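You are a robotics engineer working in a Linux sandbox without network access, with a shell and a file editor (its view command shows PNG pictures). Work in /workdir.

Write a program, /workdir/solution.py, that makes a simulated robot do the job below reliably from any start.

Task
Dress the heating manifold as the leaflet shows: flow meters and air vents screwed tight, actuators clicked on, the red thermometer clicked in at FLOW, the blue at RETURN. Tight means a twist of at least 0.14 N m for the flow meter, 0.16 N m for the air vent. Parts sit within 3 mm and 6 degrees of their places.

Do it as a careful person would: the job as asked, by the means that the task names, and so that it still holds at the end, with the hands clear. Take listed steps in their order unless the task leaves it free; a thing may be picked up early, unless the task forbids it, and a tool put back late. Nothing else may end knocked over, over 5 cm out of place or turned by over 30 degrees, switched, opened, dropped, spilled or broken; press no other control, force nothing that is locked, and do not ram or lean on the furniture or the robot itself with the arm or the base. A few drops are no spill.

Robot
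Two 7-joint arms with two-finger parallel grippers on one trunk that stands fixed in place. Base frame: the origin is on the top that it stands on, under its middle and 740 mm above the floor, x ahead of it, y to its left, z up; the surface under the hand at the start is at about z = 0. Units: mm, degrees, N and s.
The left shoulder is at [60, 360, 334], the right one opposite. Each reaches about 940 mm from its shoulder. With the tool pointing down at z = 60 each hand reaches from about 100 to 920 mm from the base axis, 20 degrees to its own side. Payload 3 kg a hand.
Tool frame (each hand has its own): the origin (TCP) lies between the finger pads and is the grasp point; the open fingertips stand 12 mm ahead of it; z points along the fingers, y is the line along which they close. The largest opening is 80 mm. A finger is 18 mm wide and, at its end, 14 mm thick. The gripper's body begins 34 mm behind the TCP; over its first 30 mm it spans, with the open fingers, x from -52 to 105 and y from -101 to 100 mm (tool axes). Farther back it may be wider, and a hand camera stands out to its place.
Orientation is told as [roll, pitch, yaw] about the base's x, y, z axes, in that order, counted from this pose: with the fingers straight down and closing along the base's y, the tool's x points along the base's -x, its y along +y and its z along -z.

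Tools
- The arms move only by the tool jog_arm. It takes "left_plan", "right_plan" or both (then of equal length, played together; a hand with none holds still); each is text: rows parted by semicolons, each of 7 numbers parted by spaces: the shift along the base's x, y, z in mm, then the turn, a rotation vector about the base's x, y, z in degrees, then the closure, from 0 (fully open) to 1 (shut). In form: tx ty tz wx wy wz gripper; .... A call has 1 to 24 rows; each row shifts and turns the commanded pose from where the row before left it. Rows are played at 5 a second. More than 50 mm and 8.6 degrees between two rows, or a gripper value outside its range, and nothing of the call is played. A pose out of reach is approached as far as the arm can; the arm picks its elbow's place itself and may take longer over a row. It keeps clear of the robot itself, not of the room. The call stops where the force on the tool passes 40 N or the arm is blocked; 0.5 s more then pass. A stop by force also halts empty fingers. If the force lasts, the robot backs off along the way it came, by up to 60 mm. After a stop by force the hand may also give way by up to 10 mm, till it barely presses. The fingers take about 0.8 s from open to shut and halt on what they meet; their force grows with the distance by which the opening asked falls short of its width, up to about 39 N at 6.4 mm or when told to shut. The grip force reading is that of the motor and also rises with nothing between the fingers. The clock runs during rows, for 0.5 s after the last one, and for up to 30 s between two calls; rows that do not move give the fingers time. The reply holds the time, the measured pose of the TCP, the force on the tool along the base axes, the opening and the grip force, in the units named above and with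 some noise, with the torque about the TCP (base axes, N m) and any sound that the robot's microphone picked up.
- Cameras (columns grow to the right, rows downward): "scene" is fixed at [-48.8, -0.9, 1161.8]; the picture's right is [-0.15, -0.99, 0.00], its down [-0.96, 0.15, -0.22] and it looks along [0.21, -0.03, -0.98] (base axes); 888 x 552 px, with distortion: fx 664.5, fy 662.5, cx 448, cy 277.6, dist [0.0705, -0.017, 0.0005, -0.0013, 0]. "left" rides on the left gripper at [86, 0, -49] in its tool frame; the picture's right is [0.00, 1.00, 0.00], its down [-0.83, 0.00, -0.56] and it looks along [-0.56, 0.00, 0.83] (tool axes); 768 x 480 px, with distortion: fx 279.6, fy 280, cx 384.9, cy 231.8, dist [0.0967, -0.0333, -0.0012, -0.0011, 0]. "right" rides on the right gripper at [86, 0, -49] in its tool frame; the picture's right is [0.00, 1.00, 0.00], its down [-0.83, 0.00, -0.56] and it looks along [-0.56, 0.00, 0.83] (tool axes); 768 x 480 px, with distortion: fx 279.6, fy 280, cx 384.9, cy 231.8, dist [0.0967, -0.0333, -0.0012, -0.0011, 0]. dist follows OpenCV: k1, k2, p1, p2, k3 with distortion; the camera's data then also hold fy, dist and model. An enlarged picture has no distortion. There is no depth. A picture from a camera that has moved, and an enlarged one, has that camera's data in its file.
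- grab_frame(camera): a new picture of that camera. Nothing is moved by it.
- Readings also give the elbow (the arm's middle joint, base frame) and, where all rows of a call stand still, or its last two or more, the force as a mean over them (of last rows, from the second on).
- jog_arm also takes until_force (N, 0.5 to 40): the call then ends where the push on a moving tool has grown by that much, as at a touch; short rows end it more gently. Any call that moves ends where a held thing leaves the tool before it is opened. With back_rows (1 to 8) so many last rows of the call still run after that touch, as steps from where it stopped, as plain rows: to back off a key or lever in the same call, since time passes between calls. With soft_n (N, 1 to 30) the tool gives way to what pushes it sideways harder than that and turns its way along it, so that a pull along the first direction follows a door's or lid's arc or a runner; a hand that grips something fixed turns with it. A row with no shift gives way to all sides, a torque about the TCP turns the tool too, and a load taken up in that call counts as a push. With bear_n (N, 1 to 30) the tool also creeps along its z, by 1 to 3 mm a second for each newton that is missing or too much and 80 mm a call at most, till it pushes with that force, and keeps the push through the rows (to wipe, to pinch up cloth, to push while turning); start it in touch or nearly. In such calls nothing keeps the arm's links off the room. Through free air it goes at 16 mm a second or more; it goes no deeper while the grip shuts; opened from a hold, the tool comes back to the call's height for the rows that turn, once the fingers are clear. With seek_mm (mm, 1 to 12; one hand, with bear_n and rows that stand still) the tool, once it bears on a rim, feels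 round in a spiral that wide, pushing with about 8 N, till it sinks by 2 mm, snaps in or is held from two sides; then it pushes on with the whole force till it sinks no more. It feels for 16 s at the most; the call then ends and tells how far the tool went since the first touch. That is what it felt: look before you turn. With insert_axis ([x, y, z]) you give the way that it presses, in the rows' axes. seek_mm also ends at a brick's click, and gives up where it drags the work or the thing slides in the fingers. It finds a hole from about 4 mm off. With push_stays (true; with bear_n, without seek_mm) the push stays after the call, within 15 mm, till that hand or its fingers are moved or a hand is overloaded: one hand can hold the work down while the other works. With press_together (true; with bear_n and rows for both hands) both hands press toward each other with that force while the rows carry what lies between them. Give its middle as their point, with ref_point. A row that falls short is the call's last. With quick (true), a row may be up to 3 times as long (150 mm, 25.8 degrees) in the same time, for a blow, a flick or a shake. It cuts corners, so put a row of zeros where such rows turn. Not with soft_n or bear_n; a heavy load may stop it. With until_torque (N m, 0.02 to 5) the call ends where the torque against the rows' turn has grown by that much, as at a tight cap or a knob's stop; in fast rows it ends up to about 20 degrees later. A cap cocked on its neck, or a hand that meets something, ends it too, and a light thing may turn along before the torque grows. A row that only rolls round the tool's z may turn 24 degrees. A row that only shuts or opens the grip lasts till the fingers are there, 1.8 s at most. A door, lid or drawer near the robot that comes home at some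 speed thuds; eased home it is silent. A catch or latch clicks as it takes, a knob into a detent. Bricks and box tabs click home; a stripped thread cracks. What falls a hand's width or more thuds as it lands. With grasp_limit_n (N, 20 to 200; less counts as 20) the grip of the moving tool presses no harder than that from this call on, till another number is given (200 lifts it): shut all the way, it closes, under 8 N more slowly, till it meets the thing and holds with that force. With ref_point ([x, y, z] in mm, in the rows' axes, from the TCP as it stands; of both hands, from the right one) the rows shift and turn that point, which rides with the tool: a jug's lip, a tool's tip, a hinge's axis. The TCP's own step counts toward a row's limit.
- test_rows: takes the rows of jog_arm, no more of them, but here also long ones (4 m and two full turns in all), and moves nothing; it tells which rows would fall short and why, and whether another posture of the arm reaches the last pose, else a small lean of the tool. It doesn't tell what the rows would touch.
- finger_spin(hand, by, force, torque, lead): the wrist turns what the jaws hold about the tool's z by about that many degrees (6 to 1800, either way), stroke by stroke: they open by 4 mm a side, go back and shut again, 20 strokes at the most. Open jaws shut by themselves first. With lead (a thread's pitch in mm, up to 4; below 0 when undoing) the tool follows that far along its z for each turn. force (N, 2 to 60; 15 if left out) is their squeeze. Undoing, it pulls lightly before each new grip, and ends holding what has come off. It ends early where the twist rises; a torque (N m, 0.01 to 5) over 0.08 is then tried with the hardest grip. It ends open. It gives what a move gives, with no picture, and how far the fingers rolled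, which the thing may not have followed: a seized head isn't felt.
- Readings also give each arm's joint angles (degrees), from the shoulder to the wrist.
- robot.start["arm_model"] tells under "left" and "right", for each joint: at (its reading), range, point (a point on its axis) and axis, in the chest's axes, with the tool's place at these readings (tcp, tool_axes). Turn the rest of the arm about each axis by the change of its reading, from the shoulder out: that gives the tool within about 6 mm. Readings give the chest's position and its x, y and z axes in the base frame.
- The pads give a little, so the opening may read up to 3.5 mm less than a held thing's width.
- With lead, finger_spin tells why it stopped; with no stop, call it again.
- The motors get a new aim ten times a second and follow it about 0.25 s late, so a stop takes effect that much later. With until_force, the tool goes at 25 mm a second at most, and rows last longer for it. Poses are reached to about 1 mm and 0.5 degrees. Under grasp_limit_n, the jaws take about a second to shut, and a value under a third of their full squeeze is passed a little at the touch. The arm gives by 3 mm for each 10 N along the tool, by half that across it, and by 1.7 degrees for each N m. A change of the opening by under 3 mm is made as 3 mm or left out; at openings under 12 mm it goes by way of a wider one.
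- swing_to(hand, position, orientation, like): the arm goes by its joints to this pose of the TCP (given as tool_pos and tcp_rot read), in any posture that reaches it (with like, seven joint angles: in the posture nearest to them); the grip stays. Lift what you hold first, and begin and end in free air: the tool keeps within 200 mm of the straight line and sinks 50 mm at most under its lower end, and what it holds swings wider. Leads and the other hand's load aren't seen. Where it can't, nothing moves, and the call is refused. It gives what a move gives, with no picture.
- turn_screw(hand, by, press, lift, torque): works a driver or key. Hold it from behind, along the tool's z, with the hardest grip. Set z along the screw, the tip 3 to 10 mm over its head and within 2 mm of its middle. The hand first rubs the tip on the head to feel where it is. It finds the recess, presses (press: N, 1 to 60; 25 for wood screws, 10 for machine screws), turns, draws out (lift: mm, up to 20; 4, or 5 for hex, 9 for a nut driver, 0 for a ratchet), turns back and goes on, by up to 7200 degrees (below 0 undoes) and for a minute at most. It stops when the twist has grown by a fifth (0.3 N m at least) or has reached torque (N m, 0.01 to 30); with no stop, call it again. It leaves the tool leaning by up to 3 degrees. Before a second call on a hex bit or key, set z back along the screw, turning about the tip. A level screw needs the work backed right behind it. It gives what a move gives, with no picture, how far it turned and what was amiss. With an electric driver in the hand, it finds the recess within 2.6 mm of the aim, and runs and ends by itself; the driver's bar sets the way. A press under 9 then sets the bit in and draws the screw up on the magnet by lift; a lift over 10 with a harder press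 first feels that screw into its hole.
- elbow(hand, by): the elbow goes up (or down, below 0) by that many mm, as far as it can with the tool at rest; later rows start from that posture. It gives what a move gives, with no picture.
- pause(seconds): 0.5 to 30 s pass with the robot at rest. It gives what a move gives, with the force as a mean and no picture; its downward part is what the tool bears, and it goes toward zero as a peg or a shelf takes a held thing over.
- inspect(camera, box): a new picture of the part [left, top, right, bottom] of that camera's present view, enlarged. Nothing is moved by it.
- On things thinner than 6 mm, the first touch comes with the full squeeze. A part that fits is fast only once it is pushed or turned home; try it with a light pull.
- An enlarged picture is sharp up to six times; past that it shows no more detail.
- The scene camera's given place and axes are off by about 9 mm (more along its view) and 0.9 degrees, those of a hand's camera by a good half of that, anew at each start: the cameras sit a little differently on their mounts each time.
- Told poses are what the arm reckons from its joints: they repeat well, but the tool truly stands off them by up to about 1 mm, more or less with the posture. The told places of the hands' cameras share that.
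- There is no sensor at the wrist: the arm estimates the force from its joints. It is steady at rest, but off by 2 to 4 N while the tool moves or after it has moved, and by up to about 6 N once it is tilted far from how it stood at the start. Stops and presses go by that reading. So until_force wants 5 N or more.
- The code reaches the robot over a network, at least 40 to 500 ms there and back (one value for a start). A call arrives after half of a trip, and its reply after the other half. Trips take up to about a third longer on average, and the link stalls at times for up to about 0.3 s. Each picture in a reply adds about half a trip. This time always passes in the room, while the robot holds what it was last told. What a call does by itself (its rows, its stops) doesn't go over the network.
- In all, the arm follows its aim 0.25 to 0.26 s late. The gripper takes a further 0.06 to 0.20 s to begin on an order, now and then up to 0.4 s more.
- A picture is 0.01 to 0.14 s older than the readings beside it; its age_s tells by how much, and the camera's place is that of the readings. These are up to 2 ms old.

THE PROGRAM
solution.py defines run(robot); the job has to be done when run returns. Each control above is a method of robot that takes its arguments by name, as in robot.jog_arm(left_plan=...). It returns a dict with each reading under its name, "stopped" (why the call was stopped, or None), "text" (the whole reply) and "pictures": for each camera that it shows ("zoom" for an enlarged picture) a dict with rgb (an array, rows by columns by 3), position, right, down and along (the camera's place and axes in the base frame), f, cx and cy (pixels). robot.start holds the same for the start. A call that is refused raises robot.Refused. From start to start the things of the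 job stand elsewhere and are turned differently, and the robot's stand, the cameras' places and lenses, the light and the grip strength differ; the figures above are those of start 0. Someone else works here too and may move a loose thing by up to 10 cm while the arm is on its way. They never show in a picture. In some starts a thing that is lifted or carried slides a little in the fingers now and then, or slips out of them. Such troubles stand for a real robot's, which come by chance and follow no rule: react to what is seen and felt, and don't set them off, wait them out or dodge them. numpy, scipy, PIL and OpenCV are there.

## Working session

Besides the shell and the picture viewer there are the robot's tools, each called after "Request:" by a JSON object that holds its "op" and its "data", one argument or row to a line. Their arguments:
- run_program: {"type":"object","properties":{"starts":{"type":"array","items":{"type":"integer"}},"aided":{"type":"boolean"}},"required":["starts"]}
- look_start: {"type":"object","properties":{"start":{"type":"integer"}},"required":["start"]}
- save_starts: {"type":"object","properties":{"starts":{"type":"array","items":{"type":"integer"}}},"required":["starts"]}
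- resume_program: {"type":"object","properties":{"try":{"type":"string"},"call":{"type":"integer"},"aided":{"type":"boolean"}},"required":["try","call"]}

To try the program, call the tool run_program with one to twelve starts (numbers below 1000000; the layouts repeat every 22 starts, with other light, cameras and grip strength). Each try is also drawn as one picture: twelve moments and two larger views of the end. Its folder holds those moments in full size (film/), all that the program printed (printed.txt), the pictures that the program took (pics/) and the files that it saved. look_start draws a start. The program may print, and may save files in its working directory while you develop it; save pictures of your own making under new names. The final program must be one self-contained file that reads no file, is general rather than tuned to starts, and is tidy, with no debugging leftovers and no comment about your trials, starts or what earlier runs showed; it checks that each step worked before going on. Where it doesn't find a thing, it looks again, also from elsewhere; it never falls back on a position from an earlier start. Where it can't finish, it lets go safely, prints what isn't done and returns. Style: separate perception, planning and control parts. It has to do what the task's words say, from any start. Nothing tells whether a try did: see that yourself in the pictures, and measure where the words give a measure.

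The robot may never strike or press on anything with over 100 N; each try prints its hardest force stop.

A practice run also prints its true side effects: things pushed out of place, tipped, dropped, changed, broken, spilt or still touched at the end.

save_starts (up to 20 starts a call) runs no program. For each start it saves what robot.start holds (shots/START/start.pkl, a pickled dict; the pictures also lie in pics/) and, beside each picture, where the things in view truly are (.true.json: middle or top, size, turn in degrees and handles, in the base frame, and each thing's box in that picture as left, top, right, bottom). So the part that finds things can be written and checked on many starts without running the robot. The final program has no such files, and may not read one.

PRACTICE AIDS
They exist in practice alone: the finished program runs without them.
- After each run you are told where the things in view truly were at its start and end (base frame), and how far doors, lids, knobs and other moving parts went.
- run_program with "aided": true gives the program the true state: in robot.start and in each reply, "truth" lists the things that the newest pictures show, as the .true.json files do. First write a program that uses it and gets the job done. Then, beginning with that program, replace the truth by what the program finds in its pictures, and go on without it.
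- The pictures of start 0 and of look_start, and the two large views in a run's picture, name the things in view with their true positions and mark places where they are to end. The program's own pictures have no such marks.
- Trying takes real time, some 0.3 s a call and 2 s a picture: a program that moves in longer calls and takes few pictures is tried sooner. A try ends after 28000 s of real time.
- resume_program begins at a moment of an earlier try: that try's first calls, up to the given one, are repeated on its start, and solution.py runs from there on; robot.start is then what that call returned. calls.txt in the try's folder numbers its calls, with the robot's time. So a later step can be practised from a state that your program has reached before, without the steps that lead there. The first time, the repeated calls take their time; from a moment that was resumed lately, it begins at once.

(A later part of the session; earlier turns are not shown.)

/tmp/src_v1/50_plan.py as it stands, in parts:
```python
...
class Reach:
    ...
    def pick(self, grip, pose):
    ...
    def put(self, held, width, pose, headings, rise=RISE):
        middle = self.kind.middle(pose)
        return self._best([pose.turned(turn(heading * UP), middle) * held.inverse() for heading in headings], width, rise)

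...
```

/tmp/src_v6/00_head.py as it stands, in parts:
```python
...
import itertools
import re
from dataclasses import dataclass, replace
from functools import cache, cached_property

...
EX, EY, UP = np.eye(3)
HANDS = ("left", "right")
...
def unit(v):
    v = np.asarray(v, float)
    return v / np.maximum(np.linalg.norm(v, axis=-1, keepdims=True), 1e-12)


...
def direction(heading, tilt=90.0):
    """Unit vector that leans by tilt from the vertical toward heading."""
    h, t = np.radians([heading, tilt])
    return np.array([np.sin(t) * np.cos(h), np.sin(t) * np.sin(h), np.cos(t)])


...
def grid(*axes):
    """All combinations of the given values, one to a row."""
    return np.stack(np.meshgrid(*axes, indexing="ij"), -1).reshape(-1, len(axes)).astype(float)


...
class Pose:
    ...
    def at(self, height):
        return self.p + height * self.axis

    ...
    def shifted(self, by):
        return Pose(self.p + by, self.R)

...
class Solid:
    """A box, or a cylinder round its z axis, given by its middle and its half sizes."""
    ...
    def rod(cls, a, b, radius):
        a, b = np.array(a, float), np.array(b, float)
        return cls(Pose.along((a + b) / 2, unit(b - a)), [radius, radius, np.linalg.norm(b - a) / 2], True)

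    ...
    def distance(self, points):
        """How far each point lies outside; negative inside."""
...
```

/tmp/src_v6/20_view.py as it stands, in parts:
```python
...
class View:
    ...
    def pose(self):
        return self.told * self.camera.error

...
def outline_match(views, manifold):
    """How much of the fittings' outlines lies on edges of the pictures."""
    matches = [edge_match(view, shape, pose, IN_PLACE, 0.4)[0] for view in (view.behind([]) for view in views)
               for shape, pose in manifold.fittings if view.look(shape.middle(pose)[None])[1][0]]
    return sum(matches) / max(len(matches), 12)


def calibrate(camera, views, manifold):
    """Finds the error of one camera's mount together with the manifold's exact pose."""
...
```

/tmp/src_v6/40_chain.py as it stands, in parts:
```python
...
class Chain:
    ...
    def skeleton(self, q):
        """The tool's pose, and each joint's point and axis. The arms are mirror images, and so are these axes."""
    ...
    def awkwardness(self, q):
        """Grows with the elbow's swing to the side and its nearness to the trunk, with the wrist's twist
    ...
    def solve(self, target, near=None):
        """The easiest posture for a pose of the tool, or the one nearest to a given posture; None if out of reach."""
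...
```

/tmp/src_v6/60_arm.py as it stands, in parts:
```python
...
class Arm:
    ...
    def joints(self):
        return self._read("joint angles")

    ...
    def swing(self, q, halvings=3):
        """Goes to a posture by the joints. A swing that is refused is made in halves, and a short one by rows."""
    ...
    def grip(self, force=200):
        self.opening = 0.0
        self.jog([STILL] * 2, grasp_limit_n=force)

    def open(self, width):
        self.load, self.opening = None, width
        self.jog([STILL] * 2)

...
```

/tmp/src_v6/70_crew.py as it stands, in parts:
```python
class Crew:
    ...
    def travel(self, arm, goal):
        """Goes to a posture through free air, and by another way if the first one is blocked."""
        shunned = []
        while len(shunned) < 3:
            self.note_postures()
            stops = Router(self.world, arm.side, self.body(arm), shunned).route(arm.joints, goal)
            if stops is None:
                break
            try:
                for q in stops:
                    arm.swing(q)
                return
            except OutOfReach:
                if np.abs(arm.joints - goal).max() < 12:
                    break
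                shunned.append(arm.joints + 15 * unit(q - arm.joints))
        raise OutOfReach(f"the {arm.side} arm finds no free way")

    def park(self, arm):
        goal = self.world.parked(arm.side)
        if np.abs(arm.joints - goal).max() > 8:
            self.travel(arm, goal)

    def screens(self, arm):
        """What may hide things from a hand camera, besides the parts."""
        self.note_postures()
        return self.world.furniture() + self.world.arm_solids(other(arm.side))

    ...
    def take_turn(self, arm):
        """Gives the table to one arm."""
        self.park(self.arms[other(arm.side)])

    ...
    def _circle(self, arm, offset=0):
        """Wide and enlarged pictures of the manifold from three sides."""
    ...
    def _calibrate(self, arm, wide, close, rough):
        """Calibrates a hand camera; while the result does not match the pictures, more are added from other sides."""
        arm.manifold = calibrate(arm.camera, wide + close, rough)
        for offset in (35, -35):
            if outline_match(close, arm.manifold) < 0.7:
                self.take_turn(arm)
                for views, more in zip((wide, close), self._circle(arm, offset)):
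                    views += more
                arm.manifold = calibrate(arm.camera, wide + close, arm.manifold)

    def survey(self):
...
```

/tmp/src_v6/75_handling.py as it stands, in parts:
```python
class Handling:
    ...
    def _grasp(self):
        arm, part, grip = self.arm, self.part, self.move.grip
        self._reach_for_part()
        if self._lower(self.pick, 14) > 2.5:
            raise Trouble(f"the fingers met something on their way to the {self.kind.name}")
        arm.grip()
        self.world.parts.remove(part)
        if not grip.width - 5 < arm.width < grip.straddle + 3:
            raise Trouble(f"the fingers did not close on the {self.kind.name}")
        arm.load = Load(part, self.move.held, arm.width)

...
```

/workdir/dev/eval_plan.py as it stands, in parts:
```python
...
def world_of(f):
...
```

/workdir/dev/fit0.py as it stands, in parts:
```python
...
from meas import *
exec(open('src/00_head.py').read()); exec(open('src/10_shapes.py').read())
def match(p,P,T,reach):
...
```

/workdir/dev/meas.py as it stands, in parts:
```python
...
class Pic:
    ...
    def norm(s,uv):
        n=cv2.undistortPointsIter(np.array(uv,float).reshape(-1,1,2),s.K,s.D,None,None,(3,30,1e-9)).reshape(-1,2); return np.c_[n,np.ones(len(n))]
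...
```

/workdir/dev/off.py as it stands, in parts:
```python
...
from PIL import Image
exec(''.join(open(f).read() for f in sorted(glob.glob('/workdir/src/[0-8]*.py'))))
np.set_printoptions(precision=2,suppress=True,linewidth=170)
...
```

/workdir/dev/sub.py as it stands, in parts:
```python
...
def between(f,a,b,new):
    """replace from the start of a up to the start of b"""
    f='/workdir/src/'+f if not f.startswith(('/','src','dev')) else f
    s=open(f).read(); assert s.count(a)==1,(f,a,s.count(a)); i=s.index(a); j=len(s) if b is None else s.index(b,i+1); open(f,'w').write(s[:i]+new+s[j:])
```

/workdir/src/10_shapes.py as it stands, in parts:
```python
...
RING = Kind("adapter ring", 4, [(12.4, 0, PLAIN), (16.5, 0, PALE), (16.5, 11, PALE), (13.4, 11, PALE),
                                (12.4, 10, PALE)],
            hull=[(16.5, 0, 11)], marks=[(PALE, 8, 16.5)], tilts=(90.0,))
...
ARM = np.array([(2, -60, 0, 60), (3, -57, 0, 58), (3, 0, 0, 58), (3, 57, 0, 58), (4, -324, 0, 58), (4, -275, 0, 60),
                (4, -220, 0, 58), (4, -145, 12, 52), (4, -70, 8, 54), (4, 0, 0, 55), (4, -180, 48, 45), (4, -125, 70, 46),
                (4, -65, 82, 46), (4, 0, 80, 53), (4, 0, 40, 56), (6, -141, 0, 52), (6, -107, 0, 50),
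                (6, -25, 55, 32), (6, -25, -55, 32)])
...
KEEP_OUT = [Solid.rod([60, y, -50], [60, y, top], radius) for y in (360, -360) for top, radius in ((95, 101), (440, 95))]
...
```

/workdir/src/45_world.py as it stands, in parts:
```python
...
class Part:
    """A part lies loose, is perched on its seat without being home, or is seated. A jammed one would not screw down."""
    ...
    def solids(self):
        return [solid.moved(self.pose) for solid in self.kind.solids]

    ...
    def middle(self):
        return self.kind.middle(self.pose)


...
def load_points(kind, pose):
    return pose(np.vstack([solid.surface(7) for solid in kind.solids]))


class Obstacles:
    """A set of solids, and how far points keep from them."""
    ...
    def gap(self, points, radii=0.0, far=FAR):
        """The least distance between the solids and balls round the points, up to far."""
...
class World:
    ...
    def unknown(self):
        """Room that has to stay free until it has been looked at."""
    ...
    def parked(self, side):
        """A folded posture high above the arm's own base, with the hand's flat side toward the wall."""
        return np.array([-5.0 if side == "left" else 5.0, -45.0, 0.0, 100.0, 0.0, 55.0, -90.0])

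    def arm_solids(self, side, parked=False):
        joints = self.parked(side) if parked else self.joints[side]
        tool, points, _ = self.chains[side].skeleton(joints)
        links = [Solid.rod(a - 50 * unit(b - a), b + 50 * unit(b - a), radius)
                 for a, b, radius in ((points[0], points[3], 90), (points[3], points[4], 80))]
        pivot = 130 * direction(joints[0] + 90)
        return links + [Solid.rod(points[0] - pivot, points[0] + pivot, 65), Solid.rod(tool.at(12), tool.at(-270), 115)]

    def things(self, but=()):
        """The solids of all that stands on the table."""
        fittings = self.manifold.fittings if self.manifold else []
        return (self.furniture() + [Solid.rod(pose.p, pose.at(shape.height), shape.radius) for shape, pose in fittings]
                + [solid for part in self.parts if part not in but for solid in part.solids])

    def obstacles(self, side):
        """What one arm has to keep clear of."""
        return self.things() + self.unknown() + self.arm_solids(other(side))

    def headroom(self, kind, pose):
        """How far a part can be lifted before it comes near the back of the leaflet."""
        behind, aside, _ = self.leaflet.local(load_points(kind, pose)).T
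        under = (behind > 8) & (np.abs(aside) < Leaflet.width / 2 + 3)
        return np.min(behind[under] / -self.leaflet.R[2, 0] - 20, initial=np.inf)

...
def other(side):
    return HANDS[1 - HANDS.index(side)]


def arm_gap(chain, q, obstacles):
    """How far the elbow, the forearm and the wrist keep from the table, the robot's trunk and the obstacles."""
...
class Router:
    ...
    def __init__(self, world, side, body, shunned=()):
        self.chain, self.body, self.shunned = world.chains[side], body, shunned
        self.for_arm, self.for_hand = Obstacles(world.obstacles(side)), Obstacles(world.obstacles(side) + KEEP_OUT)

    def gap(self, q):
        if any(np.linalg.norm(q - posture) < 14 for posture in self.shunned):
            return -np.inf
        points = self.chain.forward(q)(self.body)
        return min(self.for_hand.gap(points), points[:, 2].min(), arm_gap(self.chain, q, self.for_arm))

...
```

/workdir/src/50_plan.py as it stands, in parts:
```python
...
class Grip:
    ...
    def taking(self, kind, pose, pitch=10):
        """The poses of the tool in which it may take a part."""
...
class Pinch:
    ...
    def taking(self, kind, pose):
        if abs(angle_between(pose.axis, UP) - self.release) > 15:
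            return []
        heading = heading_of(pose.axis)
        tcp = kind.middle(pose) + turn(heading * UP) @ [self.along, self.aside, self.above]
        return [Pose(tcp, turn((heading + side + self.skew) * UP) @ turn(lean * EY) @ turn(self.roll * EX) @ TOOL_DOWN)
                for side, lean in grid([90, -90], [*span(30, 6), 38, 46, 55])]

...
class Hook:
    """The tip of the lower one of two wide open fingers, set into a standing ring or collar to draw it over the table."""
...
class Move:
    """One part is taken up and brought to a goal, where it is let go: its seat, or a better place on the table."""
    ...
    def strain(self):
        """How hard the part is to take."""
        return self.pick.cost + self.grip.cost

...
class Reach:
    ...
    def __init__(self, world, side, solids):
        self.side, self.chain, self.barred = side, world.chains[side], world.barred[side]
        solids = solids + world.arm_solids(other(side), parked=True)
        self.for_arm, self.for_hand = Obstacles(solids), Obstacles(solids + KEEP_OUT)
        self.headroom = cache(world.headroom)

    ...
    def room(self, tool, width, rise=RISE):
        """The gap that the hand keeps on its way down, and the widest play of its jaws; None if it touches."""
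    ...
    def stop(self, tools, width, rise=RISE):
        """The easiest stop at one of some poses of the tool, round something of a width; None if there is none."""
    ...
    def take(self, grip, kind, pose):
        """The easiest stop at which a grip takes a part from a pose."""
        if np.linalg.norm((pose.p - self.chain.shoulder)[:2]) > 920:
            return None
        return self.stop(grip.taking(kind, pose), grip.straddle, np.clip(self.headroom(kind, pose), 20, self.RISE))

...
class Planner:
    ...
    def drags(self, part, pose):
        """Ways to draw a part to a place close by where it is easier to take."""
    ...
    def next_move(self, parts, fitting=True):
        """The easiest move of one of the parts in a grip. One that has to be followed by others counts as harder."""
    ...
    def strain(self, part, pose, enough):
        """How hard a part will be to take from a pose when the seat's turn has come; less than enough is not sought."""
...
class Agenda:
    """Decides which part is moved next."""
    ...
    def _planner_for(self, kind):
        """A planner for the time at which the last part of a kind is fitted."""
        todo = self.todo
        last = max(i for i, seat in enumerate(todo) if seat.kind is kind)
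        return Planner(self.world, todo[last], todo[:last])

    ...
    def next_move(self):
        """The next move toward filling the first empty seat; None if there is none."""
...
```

```bash
cd /workdir && python3 - <<'E'
import sys; sys.path.insert(0,'dev'); from sub import *
f='src/70_crew.py'
sub(f,'''        """Goes to a posture through free air, and by another way if the first one is blocked."""''','''        """Goes to a posture through free air. Where the way is blocked, it turns back and takes another."""''')
sub(f,'''                for q in stops:
                    arm.swing(q)
                return
            except OutOfReach:
                if np.abs(arm.joints - goal).max() < 12:
                    break
                shunned.append(arm.joints + 15 * unit(q - arm.joints))
''','''                for q in stops:
                    behind = arm.joints
                    arm.swing(q)
                return
            except OutOfReach:
                blocked = arm.joints
            if np.abs(blocked - behind).max() > 3:
                with suppress(OutOfReach):
                    arm.swing(behind)
            if np.abs(blocked - goal).max() < 12:
                break
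            shunned.append(blocked + 15 * unit(q - blocked))
''')
sub(f,'''            if outline_match(close, arm.manifold) < 0.7:
                self.take_turn(arm)
                for views, more in zip((wide, close), self._circle(arm, offset)):
                    views += more
                arm.manifold = calibrate(arm.camera, wide + close, arm.manifold)
''','''            if outline_match(close, arm.manifold) >= 0.7:
                break
            self.take_turn(arm)
            for views, more in zip((wide, close), self._circle(arm, offset)):
                views += more
            arm.manifold = calibrate(arm.camera, wide + close, arm.manifold)
''')
sub('src/00_head.py','import re\nfrom dataclasses','import re\nfrom contextlib import suppress\nfrom dataclasses')
f='src/75_handling.py'
sub(f,'''        if not grip.width - 5 < arm.width < grip.straddle + 3:
''','''        if not grip.width - 5 < arm.width < grip.straddle + 3:
            self.crew.doubted += [Part(self.kind, part.pose)] * (arm.width < 3)
''') if 0 else None
E
sleep 200; cat /tmp/eval.txt
```

```text
0:  Lr^15 Rm^72 Rm Lm^72 Lm Rm~90 Rm^72 Rm Rm~-70s-20 Rm^72 Rm Lv Rv~90 Rv^70 Lv Lc Rc Rc(2.1,0.5) Lc^55 Lc LT LT Lr Lr(2.4,0.7) Rr^55 Rr Rr^55 Lr La Ra^70 Ra La^70 La Ra^70 La  [35 moves 55s max 7s]
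1:  Rc^15(1.6,0.1) Ra^-15(3.3,0.1) Lm Rm^72 Rm Lm^72 Lm Rm~P9 Lm^67 Lm Lv Lv(0.2,1.8) Lc Rc Rc Lc^15(1.8,0.1) Lc LT LT Rr Rr^55 Lr Rr^-15 Lr **NO adapter ring 4 [([121, -250], 180, 0)] La Ra^35 La Ra^70 La Ra~P5 Ra^70 La  [33 moves 760s max 40s]
2:  Lv~P9 Rm^72 Rm Lm^72 Lm Rm^72 Lm Lm^72(1.7,0.4) Lm Lv Lv^70 Lv Rc Rc Lc(2.4,0.4) Lc^55 Lc LT LT Rr^25 Rr Rr^55 Rr Rr^25 Lr Rr^55 Lr Ra^70 Ra Ra^63 Ra La^70r15 La Ra~P5 Ra^70 La  [36 moves 69s max 8s]
3:  Rm~P9 Lm Rm Lm^55 Lm Rm^72 Rm Lv^70 Lv Lv~110 Lv^70 Lv Lc Rc Rc Rc^25 Rc RT RT Rr Rr Rr^55 Rr Rr^55 Rr Ra Ra^70 Ra La^70 La Ra^70 Ra  [32 moves 34s max 9s]
4:  Rr^55 Rm Lm Lm^67 Lm Rm~90 Rm^72 Rm Lv Lv Rc Rc Lc(1.9,0.4) Lc^25 Lc RT RT Rr Lr Rr^ Lr **NO adapter ring 4 [([180, -340], -180, 0)] Ra^70 Ra Ra^70 Ra La^70(1.9,0.4) La Ra~90 Ra^70 La  [31 moves 251s max 18s]
5:  Rm~P9 RT~P27 Lr^DRAG[-52.  30.](2.6,2.8) La~P5 Rm Lm^72 Rm Lm^72 Lm Rm^72 Rm Lv Lv~-70s-20 Rv^70 Lv Rc(1.6,0.5) Lc^55 Lc Rc^15 Rc Lc^55(2.0,0.6) Lc RT15 LT Rr Rr Rr^55 Rr Rr^55 Lr La La^70 La La^70 La Ra^70r-15(1.6,0.4) La  [37 moves 79s max 26s]
6:  Lr^25(1.6,0.1) Lv~90r12(1.6,0.2) Rm Rm^72 Lm Lm~-90 Rm^72 Lm Rm~110 Rm^72 Lm Lv Lv^70 Lv Rc Rc Rc Rc^35 Rc RT LT Rr Lr Rr^ Lr Rr^55 Lr Ra Ra^70 Ra Ra^70 La Ra~P5 Ra^70 La  [35 moves 63s max 10s]
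7:  Ra^70r15(3.0,0.5) Lm Rm^72 Lm Rm~90 Rm^72 Rm Lm~-90 Lm^72 Lm Lv~P9 Lv^70 Lv Rv~P9 Rv^70 Lv Rc Rc Rc Lc^55 Lc LT RT Rr Rr Rr^55 Lr Rr^55 Lr La Ra Ra(0.3,2.5) Ra^70 La  [34 moves 75s max 16s]
8:  Lr^-25 Rm^72 Rm Rm^72 Rm Lm~-90 Lm^72 Lm Rm~110 Rm^72 Rm Lv Lv~-90 Rv^70 Lv Lc Rc Rc Lc^35 Lc LT LT15 Rr Lr Rr^25 Rr Lr^15 Lr La Ra^70 Ra La^70 La La^70r15 La  [35 moves 28s max 3s]
9:  Rr^-15(5.2,0.3) Lm Rm~-90 Lm^72 Lm Rm~90 Lm^72 Lm Lm~90s-20 Lm^72 Lm Lv Rv~-70s-20 Rv^63 Lv Rc Rc Lc(2.4,0.4) Rc(2.4,0.6) LT LT Rr Lr Lr Rr^45 Lr Ra^15 Ra Ra^70 Ra Ra^70r-15 La Ra^70r-15 La  [34 moves 56s max 10s]
10:  Rm~90s-20(1.9,0.2) Rv~P9 Lm Rm^72 Rm Lm^67 Lm Lm~P9 Lm^72 Lm Rv Lv^63 Lv Lc Rc Lc Rc(2.2,0.5) LT RT Rr Rr Lr Lr^55 Lr Ra La Ra^70 La La~-90 La^70 La  [31 moves 32s max 6s]
11:  Rc^DRAG[  0. -35.](2.7,2.6) Rv~90r12 Rm Rm^72 Rm Lm~-90 Lm^72 Lm Rm^72 Rm Rv^70 Rv Rv~P9 Rv^70 Rv Rc Lc^15 Lc Lc^55 Lc Rc^-25 Rc LT RT Rr Lr Lr^-15 Lr Rr^55(1.7,0.4) Rr Ra Ra^70 Ra Ra^70 Ra Ra^70r15(2.0,0.4) Ra  [37 moves 51s max 13s]
12:  Rr^15(2.6,0.3) Lv~P9 Lm Rm Rm~-90 Rm^72 Lm Rm~-90 Rm^72 Rm Lv^70 Lv Rv^70r15(1.5,0.6) Lv Rc Rc Lc(2.1,0.4) Rc^25 Rc RT LT Rr Lr Lr Rr^55(2.4,0.3) Lr Ra^45 Ra Ra^70 Ra Ra^70 La Ra~90 Ra^70 La  [35 moves 67s max 10s]
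13:  Rm^ RT~P27 Lr^DRAG[-30.  52.](3.3,2.7) Rm Lm~-90 Lm^72 Lm Rm~90 Lm^72 Lm Rm~-90 Rm^72 Rm Lv Lv~-90r12 Lv^70 Lv Lc Rc Lc Rc(1.6,0.6) LT RT25 Rr^55 Rr Lr^15 Lr Rr^25 Lr Rr^15 Lr Ra^55 Ra Ra^70 Ra Ra^70r-15 La Ra~-90 Ra^70 La  [40 moves 88s max 10s]
14:  Rm Rm~130 Rm^72 Rm Rm~145 Rm^72 Rm Rm~145s-20 Rm^72 Rm Lv Lv Rc Lc Lc Rc^35 Rc RT LT Lr(2.2,0.6) Rr^55 Rr Lr^-25 Lr Lr^15 Lr Ra Ra^70 Ra Ra^70r-15(2.0,0.5) La Ra^63 La  [33 moves 60s max 8s]
15:  Rv~P9 Rm Lm^72 Lm Rm~P4 Rm^72 Lm Rm~-90 Rm^72 Lm Rv Rv^70 Lv Lc^55 Lc Rc^25 Rc Rc^-25 Rc Rc^15 Lc LT RT15 Rr Rr Rr^55 Rr Rr^55 Rr La Ra^70r15(1.9,0.4) Ra Ra~-90 Ra^70 Ra La~90r12 La^70 La  [38 moves 69s max 8s]
16:  Lr^25 Rm Lm~-90 Lm^72 Lm Lm~-90 Lm^72 Lm Lm~90s20 Lm^72 Lm Rv Lv Lc Lc Rc Lc^55 Lc LT RT Lr Lr Rr^55(1.9,0.7) Rr Rr^55(2.0,0.6) Rr La Ra^70 Ra Ra~-90 Ra^70 Ra La~-90s-35 La^70 La  [35 moves 28s max 4s]
17:  Rm^72 Rm Lm^72 Lm Rm~-90s-20 Rm^72 Lm Rm~P9 Rm^72 Lm Lv Rv~-90s40 Rv^70 Lv Rc Rc Lc^55 Lc Rc^55 Rc LT LT Rr Rr^55 Rr Lr^-15 Lr Rr^-15(1.5,0.1) Lr Ra Ra Ra^70 La Ra^70r-15(1.7,0.3) La  [35 moves 58s max 7s]
18:  Rm Rm~-90 Rm^72 Rm Rm~110s20 Rm^72 Rm Rm~130 Rm^72 Rm Lv~P9 Lv^70 Lv Lv~P9 Lv^70 Lv Lc Rc Lc Lc^55!R1 Lc LT LT15 Rr Lr^15 Lr Lr^-15 Lr Lr^-15 Lr Ra La^70 La Ra~-90 Ra^70 Ra Ra~143 Ra^70 Ra  [39 moves 69s max 10s]
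19:  Rm Rm Rm^72 Lm Rm~90 Lm^72 Lm Rv~110s-20 Lv^70 Lv Rv~-70 Lv^70 Lv Lc Rc Rc Rc LT RT Rr Lr Lr(2.2,0.7) Rr^55 Rr La La(1.7,0.0) Ra^70 Ra Ra~-50s-20 Ra^70 Ra  [31 moves 33s max 5s]
```

```bash
cd /workdir && export OMP_NUM_THREADS=1 OPENBLAS_NUM_THREADS=1 && sleep 45; tail -2 /tmp/eval.txt; sed -i "s#sorted(glob.glob('/workdir/src/\[0-8\]\*.py'))#sorted(glob.glob(os.environ.get('SRC','/workdir/src')+'/[0-8]*.py'))#" dev/off.py && SRC=/tmp/src_v5 timeout 500 python3 dev/eval_plan.py 1 4 18
```

```text
18:  Rm Rm~-90 Rm^72 Rm Rm~110s20 Rm^72 Rm Rm~130 Rm^72 Rm Lv~P9 Lv^70 Lv Lv~P9 Lv^70 Lv Lc Rc Lc Lc^55!R1 Lc LT LT15 Rr Lr^15 Lr Lr^-15 Lr Lr^-15 Lr Ra La^70 La Ra~-90 Ra^70 Ra Ra~143 Ra^70 Ra  [39 moves 69s max 10s]
19:  Rm Rm Rm^72 Lm Rm~90 Lm^72 Lm Rv~110s-20 Lv^70 Lv Rv~-70 Lv^70 Lv Lc Rc Rc Rc LT RT Rr Lr Lr(2.2,0.7) Rr^55 Rr La La(1.7,0.0) Ra^70 Ra Ra~-50s-20 Ra^70 Ra  [31 moves 33s max 5s]
1:  Rc^15(1.6,0.1) Rr^DRAG[-45.  78.](4.6,4.5) Lm Rm^72 Rm Lm^72 Lm Rm~P9 Rm^72 Lm Lv Lv Lc Rc Rc Lc^15(1.8,0.1) Lc LT LT Rr Lr(2.4,0.7) Rr^55 Lr Rr^45 Lr Ra^35 Ra Ra^70 La Ra^70 La Ra~P-6 Ra^70 La  [34 moves 112s max 13s]
4:  Lr^25 Lr^DRAG[  0. -60.](2.9,3.2) Rm Lm Lm^72 Lm Rm~90 Rm^72 Rm Lv Lv Lc Rc Rc Lc(1.9,0.4) RT RT Rr Lr Lr Rr^55 Lr Ra^70 Ra Ra^70 Ra Ra~90 Ra^70 La Ra~145 Ra^70 La  [32 moves 87s max 18s]
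18:  Lr^-15 Rm Rm~-90 Rm^72 Rm Rm~110s20 Rm^72 Rm Lm~P9 Lm^72 Lm Rv~P2 Rv^70 Rv Lv~P9 Lv^63 Lv Lc Rc Lc Lc^55 Lc LT LT15 Rr Lr Lr Lr^-15 Lr Ra Ra^70(2.2,0.6) Ra La~90 La^70 La La~130 La^70 La  [38 moves 30s max 4s]
```

```bash
cd /workdir && export OMP_NUM_THREADS=1 OPENBLAS_NUM_THREADS=1 && tail -2 /tmp/eval.txt; grep -H -A12 "MOVE.*hook" runs/037_start45/log.txt runs/037_start48/log.txt | grep -v "jog_arm . *t=" | cut -c1-230 | head -40; cat > /tmp/q.py <<'E'
exec(open('/workdir/dev/eval_plan.py').read().split("if __name__")[0])
from collections import Counter
def go(a):
    n,xy=a; w=world_of(f'/workdir/dev/worlds/{n}.pkl'); A=Agenda(w); part=min(w.parts,key=lambda p:np.linalg.norm(p.middle[:2]-xy))
    out=[f'{n} manifold {w.manifold.pose.p} part {part.middle} '+str([(p.kind.name[:5],p.middle.round().tolist()) for p in w.parts if 0<np.linalg.norm(p.middle-part.middle)<130])]
    pl=A._planner_for(RING); hook=Hook()
    for side in HANDS:
        r=pl.now(side,part); T=[t for t in hook.taking(RING,part.pose) if r.room(t,78)]; C=Counter(); gaps=[]
        for t in T:
            low=r.chain.solve(t); high=None if low is None else r.chain.solve(t.shifted(65*UP),low)
            if high is None: C['ik']+=1; continue
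            if np.abs(high-low).max()>35: C['jump']+=1; continue
            g=min(arm_gap(r.chain,q,r.for_arm) for q in (low,high)); aw=max(r.chain.awkwardness(q) for q in (low,high)); gaps.append((round(g),round(float(aw),1)))
        out.append(f'{side} {len(T)} {dict(C)} {sorted(gaps)[::-1][:12]}')
    out.append(f'strain {pl.strain(part,part.pose,1.6)} drags {len(pl.drags(part,part.pose))}')
    return '\n'.join(out)
with Pool(2) as p: print(*p.map(go,[(1,[121,-250]),(4,[180,-340])]),sep='\n')
E
python3 /tmp/q.py
```

```text
20:  RT~P27 Lv~P9 Rr^15(2.3,0.1) Rm Rm~90 Rm^72 Lm Rm~-90 Rm^72 Rm Rm~P9 Rm^72 Rm Lv Lv^70 Lv Rc Lc Lc^45 Lc Rc^45 Rc LT RT45 Rr Lr Rr^55 Lr Rr^55 Lr Ra^70 Ra Ra^70 Ra Ra^70r-15 La Ra~P5 Ra^70 La  [39 moves 98s max 15s]
21:  Lr^35(1.9,0.1) Lm^72 Lm Rm~-110 Lm^72 Lm Rm~-90s-20 Rm^72 Rm Rm~P9 Rm^72 Rm Lv Lv Lc Rc(1.6,0.5) Lc^55 Lc Lc^15 Lc RT LT Lr Rr Rr^ Lr Rr^55 Lr Ra Ra^15 Ra Ra^63 La Ra^63 La  [35 moves 76s max 11s]
runs/037_start45/log.txt:[78] MOVE adapter ring ^ right hook [ 121.1 -249.4    5.5] tilt 0 -> [  43.1 -204.4    5.5] cost 4.8 3.8 cpu 86
runs/037_start45/log.txt-[80]   swing_to r  t=140 [478.5 111.1 207.6] F [0.8 0.6 1.2] w 79.6 q7 29.3 T 0.01 
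runs/037_start45/log.txt-[81]   swing_to r  t=142 [463.2 -79.4 275. ] F [1.3 1.2 0.2] w 79.6 q7 12.1 T 0.13 
runs/037_start45/log.txt-[82]   swing_to r  t=144 [ 480.1 -135.6  341.1] F [-0.2  0.9  0.4] w 79.6 q7 3.4 T -0.03 
runs/037_start45/log.txt-[83]   swing_to r  t=146 [ 529.5 -135.8  282.1] F [-0.4 -0.5  0.6] w 79.6 q7 -3.8 T 0.16 
runs/037_start45/log.txt-[84]   swing_to r  t=148 [503.8 -65.2 249.8] F [-0.8 -0.5  1.4] w 79.6 q7 -9.2 T 0.08 
runs/037_start45/log.txt-[85]   swing_to r  t=150 [269.   -5.8 159.4] F [ 1.1 -0.4  0.9] w 79.6 q7 -15.6 T 0.13 
runs/037_start45/log.txt-[86]   swing_to r  t=151 [170.1 -50.2 138. ] F [1.9 0.6 1. ] w 79.6 q7 -20.9 T 0.19 
runs/037_start45/log.txt-[87]   swing_to r  t=153 [ 102.6 -173.4   94.3] F [1.1 1.6 0.8] w 79.6 q7 -18.4 T 0.06 
runs/037_start45/log.txt-[88]   swing_to r  t=154 [  92.5 -213.7   92.4] F [ 0.3  1.1 -0.1] w 79.6 q7 -17.7 T 0.11 
runs/037_start45/log.txt-[90]   locate_resting adapter ring d=[ 0.4 -0.6  0. ] ang=0.0 s=0.78
--
runs/037_start48/log.txt:[50] MOVE adapter ring ^ left hook [ 181.1 -341.1    5.5] tilt 0 -> [ 233.  -371.1    5.5] cost 3.3 2.0 cpu 75
runs/037_start48/log.txt-[51]   swing_to r  t=83 [ 385.4 -331.6  915.7] F [ 2.8 -0.3  1. ] w 80.0 q7 -90.1 T 0.08 
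runs/037_start48/log.txt-[53]   swing_to l  t=86 [607.4  22.4 663.7] F [-1.8  2.3 -0.1] w 80.0 q7 -87.8 T 0.15 
runs/037_start48/log.txt-[54]   swing_to l  t=88 [ 495.5 -258.4  390.9] F [-0.7  1.3 -0.4] w 80.0 q7 -85.9 T 0.15 
runs/037_start48/log.txt-[55] TROUBLE swing_to was refused: it found no way there; nothing moved
runs/037_start48/log.txt-[54] REFUSED swing_to left [206.68, -379.45, 91.94] [64.2, 49.7, 15.4, 85.9, 11.0, 33.8, -86.0] from [41.9, 22.3, 13.8, 90.1, 5.7, 40.0, -85.9]
runs/037_start48/log.txt-[55]   swing_to l  t=89 [ 365.7 -346.6  241.7] F [-0.9  0.5 -0.4] w 80.0 q7 -86.2 T 0.16 
runs/037_start48/log.txt-[56] TROUBLE swing_to was refused: it found no way there; nothing moved
runs/037_start48/log.txt-[55] REFUSED swing_to left [206.68, -379.45, 91.94] [64.2, 49.7, 15.4, 85.9, 11.0, 33.8, -86.0] from [53.6, 36.0, 14.0, 88.0, 8.7, 36.8, -86.2]
runs/037_start48/log.txt-[56]   swing_to l  t=90 [ 289.3 -370.7  166.7] F [-2.2  1.8  0.5] w 80.0 q7 -84.7 T 0.19 
runs/037_start48/log.txt-[57] TROUBLE swing_to was refused: it found no way there; nothing moved
runs/037_start48/log.txt-[56] REFUSED swing_to left [206.68, -379.45, 91.94] [64.2, 49.7, 15.4, 85.9, 11.0, 33.8, -86.0] from [57.7, 43.1, 16.3, 87.1, 7.6, 35.0, -84.7]
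1 manifold [235.27 -64.65   0.  ] part [ 121.4  -250.13    5.5 ] [('locki', [139.0, -133.0, 8.0]), ('adapt', [82.0, -137.0, 6.0])]
left 16 {} [(24, 0.8), (18, 1.0), (11, 0.8), (5, 1.0), (1, 0.9), (-4, 0.8), (-7, 0.5), (-9, 0.6), (-9, 0.5), (-10, 0.4), (-12, 0.4), (-14, 0.6)]
right 16 {'ik': 12, 'jump': 1} [(49, 2.0), (48, 2.3), (17, 0.8)]
strain inf drags 0
4 manifold [283.87 -65.08   0.  ] part [ 179.73 -340.21    5.5 ] [('adapt', [230.0, -421.0, 6.0])]
left 12 {'ik': 2} [(-4, 0.4), (-8, 0.5), (-8, 0.2), (-11, 0.3), (-12, 0.6), (-14, 0.5), (-14, 0.4), (-15, 0.4), (-19, 0.5), (-28, 0.3)]
right 12 {'jump': 1, 'ik': 10} [(48, 2.1)]
strain inf drags 0
```

```bash
cd /workdir && export OMP_NUM_THREADS=1 OPENBLAS_NUM_THREADS=1 && sed -n '/MOVE.*hook/,+45p' runs/037_start48/log.txt | cut -c1-200 | sed -n 12,46p; cat > /tmp/q.py <<'E'
exec(open('/workdir/dev/eval_plan.py').read().split("if __name__")[0])
def near(r,q):
    tool, points, axes = r.chain.skeleton(q); joint, axes, radii = ARM[:, 0], np.vstack([axes, tool.R[:, 1]]), ARM[:, 3]
    balls = points[joint] + ARM[:, 1:2] * axes[joint] + ARM[:, 2:3] * axes[joint + 1]
    D=np.array([s.distance(balls)-radii for s in r.for_arm.solids]); i,j=np.unravel_index(D.argmin(),D.shape); s=r.for_arm.solids[i]
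    return round(D.min()),'solid',int(i) if i<24 else int(i-len(D)),s.pose.p.round(),s.half.round(),'ball',ARM[j],balls[j].round()
for n,xy in [(1,[121,-250]),(4,[180,-340])]:
    w=world_of(f'/workdir/dev/worlds/{n}.pkl'); A=Agenda(w); part=min(w.parts,key=lambda p:np.linalg.norm(p.middle[:2]-xy))
    pl=A._planner_for(RING); hook=Hook()
    for side in HANDS:
        r=pl.now(side,part); T=[t for t in hook.taking(RING,part.pose) if r.room(t,78)]
        for t in T:
            low=r.chain.solve(t); high=None if low is None else r.chain.solve(t.shifted(65*UP),low)
            if high is not None: print(n,side,t.p.round(),t.axis,low.round(),*min((near(r,q) for q in (low,high)),key=lambda e:e[0]))
E
python3 /tmp/q.py
```

```text
[57] TROUBLE swing_to was refused: it found no way there; nothing moved
[56] REFUSED swing_to left [206.68, -379.45, 91.94] [64.2, 49.7, 15.4, 85.9, 11.0, 33.8, -86.0] from [57.7, 43.1, 16.3, 87.1, 7.6, 35.0, -84.7]
[57]   jog_arm l  t=92 [ 206.8 -379.4   91.9] F [-2.2  2.7  0.4] w 80.0 q7 -80.3 T 0.14 
[58]   jog_arm l  t=93 [ 206.8 -379.3   91.9] F [-2.1  2.8  0.2] w 80.0 q7 -80.3 T 0.12 
[59]   locate_resting adapter ring d=[ 0.5 -0.3  0. ] ang=0.0 s=0.81
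[60]   jog_arm l  t=95 [ 206.9 -379.2   84. ] F [-1.1  1.3 -0.7] w 80.0 q7 -80.4 T 0.08 
[61] * jog_arm l {'until_force': 8} t=98 [ 207.  -380.2   25.3] F [-0.5 -0.6  1. ] w 80.0 q7 -81.5 T -0.11 
[62]   jog_arm l  t=99 [ 206.9 -380.1   25.9] F [-1.3  2.7 -1. ] w 80.0 q7 -81.5 T 0.11 
[63] * jog_arm l {'until_force': 20} t=102 [ 258.8 -410.    26.9] F [-1.1  0.4  0. ] w 80.0 q7 -84.1 T 0.07 
[64]   jog_arm l  t=103 [ 258.8 -410.3   91.7] F [-2.5  0.8 -1.3] w 80.0 q7 -82.5 T 0.12 
[65]   locate_resting adapter ring d=[-0.5  2.7 -0. ] ang=0.0 s=0.83
[65] MOVE flow meter 1 left h44 t0 s0 r0 [362.7 108.6  28. ] tilt 0 -> [375.9 -65.8  94.5] cost 0.0 0.1 cpu 77
[66]   jog_arm l  t=107 [ 258.7 -410.3   91.5] F [-2.4  0.8 -1.2] w 30.6 q7 -82.5 T 0.12 
[67]   swing_to l  t=108 [ 257.8 -410.2  199.1] F [-1.1 -0.9 -1.3] w 30.6 q7 -80.0 T 0.06 
[68]   swing_to l  t=110 [ 332.7 -284.2  164.2] F [-1.3  1.1 -1.9] w 30.6 q7 -79.2 T 0.02 
[69]   swing_to l  t=111 [ 386.6 -108.1  135.8] F [-0.5  2.2 -0.5] w 30.6 q7 -79.6 T 0.09 
[70]   swing_to l  t=113 [372.   83.1 112.6] F [ 0.8  0.7 -1.6] w 30.6 q7 -80.1 T 0.06 
[71]   swing_to l  t=114 [362.7 108.8 108.8] F [-1.7  0.2  1.1] w 30.6 q7 -80.2 T 0.1 
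[72]   jog_arm l  t=115 [362.4 108.7 108.9] F [-0.3  0.3 -0.4] w 30.6 q7 -80.0 T 0.11 
[73]   locate_resting flow meter d=[-0.3 -0.1  0. ] ang=0.0 s=0.85
[74]   jog_arm l  t=116 [362.1 108.5 100.8] F [ 0.3  1.5 -1.4] w 30.6 q7 -79.6 T 0.13 
[75] * jog_arm l {'until_force': 14} t=119 [362.5 108.6  44. ] F [-2.3  3.   0.9] w 30.6 q7 -79.5 T 0.19 
[76] * jog_arm l {'grasp_limit_n': 200} t=121 [362.5 108.6  44.1] F [-2.2  2.5  0.9] w 15.4 q7 -79.5 T 0.13 
[77]   jog_arm l  t=122 [362.5 108.9 108.8] F [-0.6  0.4  0.5] w 15.4 q7 -80.2 T 0.02 
[78]   swing_to l  t=124 [362.8 109.4 199.9] F [-2.5  0.1  0.4] w 15.4 q7 -81.1 T -0.02 
[79]   swing_to l  t=125 [375.8 -66.  168.7] F [1.  3.6 0.6] w 15.4 q7 -114.1 T 0.12 
[80]   jog_arm l  t=126 [375.8 -66.  168.8] F [1.6 3.7 0.6] w 15.4 q7 -114.0 T 0.04 
[81]   locate_held d=[0.3 0.5 0.1] ang=[-0.2  1.2 -0. ] s=0.75
[82]   locate_guide d=[-0.3 -0.4  0. ]
[83] * jog_arm l {'until_force': 16} t=130 [375.7 -65.7 127.1] F [-1.6  1.8 -1.4] w 15.4 q7 -114.6 T 0.12 
[84]   jog_arm l  t=131 [375.8 -65.8 127.3] F [-1.4  1.8 -1.4] w 15.4 q7 -114.6 T 0.12 
[85] * jog_arm l {'bear_n': 8} t=134 [375.7 -65.8 115.3] F [-2.1  2.9  7.9] w 15.4 q7 -114.4 T 0.27 
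[86]   jog_arm l  t=136 [375.7 -65.7 115.2] F [0.  0.1 0.4] w 26.2 q7 -114.4 T 0.26 
[87]   jog_arm l  t=137 [376.  -66.1 112.4] F [-0.4  0.8  0.7] w 26.2 q7 -113.3 T 0.21 
[88]   jog_arm l  t=138 [376.3 -65.8 115.1] F [-1.5  0.5  0.6] w 26.2 q7 -113.3 T 0.02 
1 left [ 108. -205.   24.] [-0.58 -0.1  -0.81] [ 67.  38.  12. 116.  48.  40.  56.] -10 solid -2 [  60. -360.  334.] [ 65.  65. 130.] ball [ 4  0 80 53] [ 130. -185.  326.]
1 left [ 102. -208.   24.] [-0.56 -0.18 -0.81] [ 66.  37.  14. 118.  55.  34.  58.] -7 solid -2 [  60. -360.  334.] [ 65.  65. 130.] ball [ 4  0 80 53] [ 120. -179.  326.]
1 left [  96. -211.   24.] [-0.52 -0.26 -0.81] [ 66.  37.  17. 120.  61.  28.  60.] -3 solid -2 [  60. -360.  334.] [ 65.  65. 130.] ball [ 4  0 80 53] [ 113. -188.  261.]
1 left [  82. -224.   23.] [-0.45 -0.6  -0.66] [ 64.  39.  20. 119. 113.  25.  29.] 8 solid -2 [  60. -360.  334.] [ 65.  65. 130.] ball [ 4  0 80 53] [ 146. -174.  313.]
1 left [  80. -241.   36.] [-0.36 -0.74 -0.57] [ 64.  38.  20. 119. 134.  29.  36.] 17 solid 13 [ 235. -131.   38.] [ 16. 167.  28.] ball [  6 -25 -55  32] [ 175. -158.   87.]
1 left [  99. -209.   24.] [-0.48 -0.18 -0.86] [  66.   37.   17.  120.   49.   28. -112.] -4 solid -2 [  60. -360.  334.] [ 65.  65. 130.] ball [ 4  0 80 53] [  96. -183.  262.]
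1 left [  98. -210.   27.] [-0.36 -0.09 -0.93] [ 65.  37.  18. 121.  26.  25. -89.] 15 solid -2 [  60. -360.  334.] [ 65.  65. 130.] ball [ 4  0 80 53] [  63. -162.  258.]
1 left [  99. -212.   34.] [-0.58 -0.08 -0.81] [  67.   38.   13.  115.   45.   41. -102.] -17 solid -2 [  60. -360.  334.] [ 65.  65. 130.] ball [ 4  0 80 53] [ 121. -190.  335.]
1 left [  93. -213.   24.] [-0.45 -0.24 -0.86] [  65.   37.   20.  121.   54.   22. -109.] -4 solid -2 [  60. -360.  334.] [ 65.  65. 130.] ball [ 4  0 80 53] [  86. -181.  261.]
1 left [  93. -214.   27.] [-0.34 -0.14 -0.93] [ 65.  37.  20. 122.  27.  21. -82.] 21 solid -2 [  60. -360.  334.] [ 65.  65. 130.] ball [ 4  0 80 53] [  54. -157.  256.]
1 left [ 160. -256.   42.] [ 0.25 -0.63 -0.73] [  65.   39.   13.  111. -140.   17.   98.] 53 solid 2 [  0.   0. 715.] [ 30.  30. 585.] ball [ 3 57  0 58] [ 99. 100. 536.]
1 left [ 161. -251.   42.] [ 0.33 -0.59 -0.73] [  67.   38.   13.  114. -130.   22.   96.] 49 solid 2 [  0.   0. 715.] [ 30.  30. 585.] ball [ 3 57  0 58] [ 91. 103. 541.]
1 left [ 160. -245.   42.] [ 0.41 -0.54 -0.73] [  66.   37.   14.  117. -121.   27.   94.] 46 solid -2 [  60. -360.  334.] [ 65.  65. 130.] ball [   6 -107    0   50] [  75. -133.  259.]
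1 left [  80. -235.   34.] [-0.39 -0.43 -0.81] [ 38.  51.  44. 128.  -0.  -5. -36.] 24 solid 2 [  0.   0. 715.] [ 30.  30. 585.] ball [ 4  0 80 53] [ 57. -90. 287.]
1 left [  78. -241.   34.] [-0.33 -0.48 -0.81] [ 43.  49.  40. 128.  -0. -11. -27.] 11 solid 2 [  0.   0. 715.] [ 30.  30. 585.] ball [  4 -65  82  46] [ 63. -60. 331.]
1 left [  83. -242.   42.] [-0.45 -0.51 -0.73] [ 30.  58.  50. 128.  -0.  -8. -31.] 18 solid -41 [ 235. -165.   73.] [12. 12.  6.] ball [  6 -25  55  32] [ 187. -185.  108.]
1 right [  82. -224.   23.] [-0.45 -0.6  -0.66] [ 70.  16.  -0. 167.  18.  45.  -8.] 14 solid -41 [ 235. -165.   73.] [12. 12.  6.] ball [  6 -25 -55  32] [ 185. -178.  100.]
1 right [  80. -241.   36.] [-0.36 -0.74 -0.57] [ 72.  17.   0. 165.   9.  53. -26.] 17 solid 13 [ 235. -131.   38.] [ 16. 167.  28.] ball [  6 -25 -55  32] [ 175. -158.   87.]
1 right [  98. -210.   27.] [-0.36 -0.09 -0.93] [  42.   27.   -1.  159. -142.  -17.  -32.] 49 solid -40 [ 235. -215.   73.] [12. 12.  6.] ball [  6 -25  55  32] [ 172. -245.  136.]
1 right [  93. -214.   27.] [-0.34 -0.14 -0.93] [  50.   27.   -5.  159. -143.  -18.  -35.] 48 solid -40 [ 235. -215.   73.] [12. 12.  6.] ball [  6 -25  55  32] [ 171. -238.  136.]
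4 left [ 199. -383.   23.] [-0.67 -0.34 -0.66] [68. 64.  5. 69. 56. 56. 52.] -4 solid -37 [ 284. -280.   72.] [8. 8. 5.] ball [  6 -25  55  32] [ 262. -290.  101.]
4 left [ 214. -372.   24.] [-0.35 -0.47 -0.81] [65. 56. 14. 87. 47. 24. 72.] -8 solid -4 [ -22. -367.  475.] [ 90.  90. 213.] ball [ 4  0 80 53] [ 178. -280.  306.]
4 left [ 199. -301.   34.] [-0.39  0.43 -0.81] [  63.   76.   25.   43.   -8.   96. -119.] -14 solid -4 [ -22. -367.  475.] [ 90.  90. 213.] ball [ 4  0 80 53] [ 199. -334.  335.]
4 left [ 195. -296.   24.] [-0.46  0.24 -0.86] [  66.   60.    9.   70.   14.   73. -128.] -8 solid -4 [ -22. -367.  475.] [ 90.  90. 213.] ball [ 4  0 80 53] [ 196. -303.  328.]
4 left [ 194. -296.   27.] [-0.3   0.21 -0.93] [  65.   56.   13.   79.    3.   63. -121.] -28 solid -4 [ -22. -367.  475.] [ 90.  90. 213.] ball [ 4  0 80 53] [ 161. -282.  328.]
4 left [ 193. -298.   34.] [-0.44  0.37 -0.81] [  65.   68.   15.   54.    5.   88. -117.] -11 solid -4 [ -22. -367.  475.] [ 90.  90. 213.] ball [ 4  0 80 53] [ 201. -327.  335.]
4 left [ 197. -376.   42.] [-0.39 -0.56 -0.73] [  64.   54.   16.   89.   62.   23. -152.] -12 solid -4 [ -22. -367.  475.] [ 90.  90. 213.] ball [ 4  0 80 53] [ 180. -281.  325.]
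4 left [ 195. -384.   24.] [-0.46 -0.24 -0.86] [  65.   61.   14.   73.   27.   44. -114.] -15 solid -4 [ -22. -367.  475.] [ 90.  90. 213.] ball [ 4  0 80 53] [ 184. -304.  314.]
4 left [ 199. -380.   34.] [-0.39 -0.43 -0.81] [  65.   56.   15.   85.   42.   27. -127.] -19 solid -4 [ -22. -367.  475.] [ 90.  90. 213.] ball [ 4  0 80 53] [ 171. -284.  316.]
4 left [ 201. -382.   24.] [-0.42 -0.3  -0.86] [  65.   59.   13.   78.   30.   38. -110.] -14 solid -4 [ -22. -367.  475.] [ 90.  90. 213.] ball [ 4  0 80 53] [ 180. -295.  311.]
4 right [ 199. -383.   23.] [-0.67 -0.34 -0.66] [  4.  16.   0. 167. -24.  45.   9.] -4 solid -37 [ 284. -280.   72.] [8. 8. 5.] ball [  6 -25  55  32] [ 262. -290.  100.]
4 right [ 194. -296.   27.] [-0.3   0.21 -0.93] [  -7.   27.   -2.  160. -142.  -16.  -34.] 48 solid -37 [ 284. -280.   72.] [8. 8. 5.] ball [  6 -25 -55  32] [ 245. -269.  150.]
```

```bash
cd /workdir && export OMP_NUM_THREADS=1 OPENBLAS_NUM_THREADS=1 && python3 - <<'E'
import sys; sys.path.insert(0,'dev'); from sub import *
f='src/45_world.py'
between(f,'    def arm_solids(','    def things(','''    def arm_solids(self, side, margin, parked=False):
        """Rods round an arm's shoulder, its upper arm, its forearm and its hand."""
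        tool, points, axes = self.chains[side].skeleton(self.parked(side) if parked else self.joints[side])
        shoulder, elbow, wrist = points[[0, 3, 4]]
        rods = ((shoulder - 80 * axes[1], shoulder + 80 * axes[1], 50), (shoulder, elbow, 70), (elbow, wrist, 62),
                (tool.at(-38), tool.at(-220), 97))
        return [Solid.rod(a - (32 + margin) * unit(b - a), b + (32 + margin) * unit(b - a), radius + margin)
                for a, b, radius in rods]

''')
between(f,'    def obstacles(self, side):','    def headroom(','''    def obstacles(self, side, solids, parked=False):
        """What an arm and what its hand have to keep clear of, besides some solids."""
        return (Obstacles(solids + self.arm_solids(other(side), 0, parked)),
                Obstacles(solids + self.arm_solids(other(side), 18, parked) + KEEP_OUT))

''')
sub(f,"self.for_arm, self.for_hand = Obstacles(world.obstacles(side)), Obstacles(world.obstacles(side) + KEEP_OUT)","self.for_arm, self.for_hand = world.obstacles(side, world.things() + world.unknown())")
sub('src/50_plan.py','''        solids = solids + world.arm_solids(other(side), parked=True)
        self.for_arm, self.for_hand = Obstacles(solids), Obstacles(solids + KEEP_OUT)
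''','''        self.for_arm, self.for_hand = world.obstacles(side, solids, parked=True)
''')
sub('src/70_crew.py',"self.world.arm_solids(other(arm.side))","self.world.arm_solids(other(arm.side), 18)")
E
grep -n "arm_solids\|\.obstacles(" src/*.py dev/*.py | cut -c1-150;  cat > /tmp/q.py <<'E'
exec(open('/workdir/dev/eval_plan.py').read().split("if __name__")[0])
def go(a):
    n,xy=a; w=world_of(f'/workdir/dev/worlds/{n}.pkl'); A=Agenda(w); part=min(w.parts,key=lambda p:np.linalg.norm(p.middle[:2]-xy))
    pl=A._planner_for(RING); kind=RING; pose=part.pose; out=[]
    things, body = Obstacles(w.things([part])), load_points(kind, pose.shifted(UP))
    for length, heading in grid((35, 60, 90), range(0, 360, 30)):
        shift = length * direction(heading)
        if things.gap(np.vstack([body + share * shift for share in (0.25, 0.5, 0.75, 1)]), far=1) > 0:
            s=pl.strain(part, pose.shifted(shift), 0.6)
            if s<9: out.append(((pose.p+shift)[:2].round().tolist(),round(float(s),1)))
    return n,out,[(m.side,m.goal.p.round(),round(m.pick.cost,1),round(m.put.cost,1)) for m in pl.drags(part,pose)]
with Pool(2) as p: print(*p.map(go,[(1,[121,-250]),(4,[180,-340])]),sep='\n')
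E
python3 /tmp/q.py
```

```text
src/45_world.py:87:    def arm_solids(self, side, margin, parked=False):
src/45_world.py:104:        return (Obstacles(solids + self.arm_solids(other(side), 0, parked)),
src/45_world.py:105:                Obstacles(solids + self.arm_solids(other(side), 18, parked) + KEEP_OUT))
src/45_world.py:141:        self.for_arm, self.for_hand = world.obstacles(side, world.things() + world.unknown())
src/50_plan.py:267:        self.for_arm, self.for_hand = world.obstacles(side, solids, parked=True)
src/70_crew.py:51:        return self.world.furniture() + self.world.arm_solids(other(arm.side), 18)
(1, [([121.0, -215.0], 4.5), ([104.0, -220.0], 1.8), ([91.0, -233.0], 2.5), ([121.0, -190.0], 2.8), ([91.0, -198.0], 1.9), ([69.0, -220.0], 2.2), ([76.0, -172.0], 1.8), ([43.0, -205.0], 1.2)], [])
(4, [([197.0, -371.0], 2.3), ([210.0, -358.0], 4.0), ([180.0, -400.0], 3.4), ([210.0, -392.0], 2.2), ([232.0, -370.0], 2.1), ([270.0, -340.0], 1.8), ([225.0, -262.0], 2.4), ([180.0, -250.0], 4.4), ([135.0, -262.0], 2.2), ([180.0, -430.0], 0.8), ([258.0, -385.0], 1.3)], [])
```

```bash
cd /workdir && export OMP_NUM_THREADS=1 OPENBLAS_NUM_THREADS=1 && python3 - <<'E'
import sys; sys.path.insert(0,'dev'); from sub import *
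f='src/50_plan.py'
between(f,'    def drags(self','    def next_move(self, parts','''    def drags(self, part, pose):
        """Ways to draw a part to a place close by where it is easier to take."""
        kind, hook, goals, moves = part.kind, Hook(), [], []
        sets = [(side, pick) for side in HANDS for tool in hook.taking(kind, pose)
                if (pick := self.now(side, part).stop([tool], hook.straddle))]
        things, body = Obstacles(self.world.things([part])), load_points(kind, pose.shifted(UP))
        for length, heading in grid((35, 60, 90), range(0, 360, 30)) if sets else ():
            shift = length * direction(heading)
            if things.gap(np.vstack([body + share * shift for share in (0.25, 0.5, 0.75, 1)]), far=1) > 0:
                goals.append((self.strain(part, pose.shifted(shift), 0.6) + length / 200, tuple(shift)))
        for _, shift in sorted(goal for goal in goals if goal[0] < 2.6)[:8]:
            for side, pick in sorted(sets, key=lambda entry: entry[1].cost)[:30]:
                halfway, put = (self.now(side, part).stop([pick.tool.shifted(share * np.array(shift))], hook.straddle)
                                for share in (0.5, 1))
                if halfway and put:
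                    moves.append(Move(side, part, hook, pick, pose.shifted(shift), put))
            if any(move.pick.cost < 3 for move in moves):
                break
        return moves

''')
E
sed -i 's/if s<9: out.append.*/pass/; s/^            s=pl.strain.*/            pass/' /tmp/q.py; time python3 /tmp/q.py
```

```text
(1, [], [('right', array([ 104., -220.,    0.]), np.float64(4.5), np.float64(3.7)), ('right', array([ 104., -220.,    0.]), np.float64(4.9), np.float64(3.9)), ('right', array([  91., -198.,    0.]), np.float64(4.5), np.float64(3.6)), ('right', array([  91., -198.,    0.]), np.float64(4.9), np.float64(4.0)), ('right', array([  76., -172.,    0.]), np.float64(4.5), np.float64(4.7)), ('right', array([  76., -172.,    0.]), np.float64(4.9), np.float64(5.2))])
(4, [], [('left', array([ 197., -371.,    0.]), np.float64(3.7), np.float64(3.3))])
real	0m8.793s
user	0m16.098s
sys	0m0.072s
```

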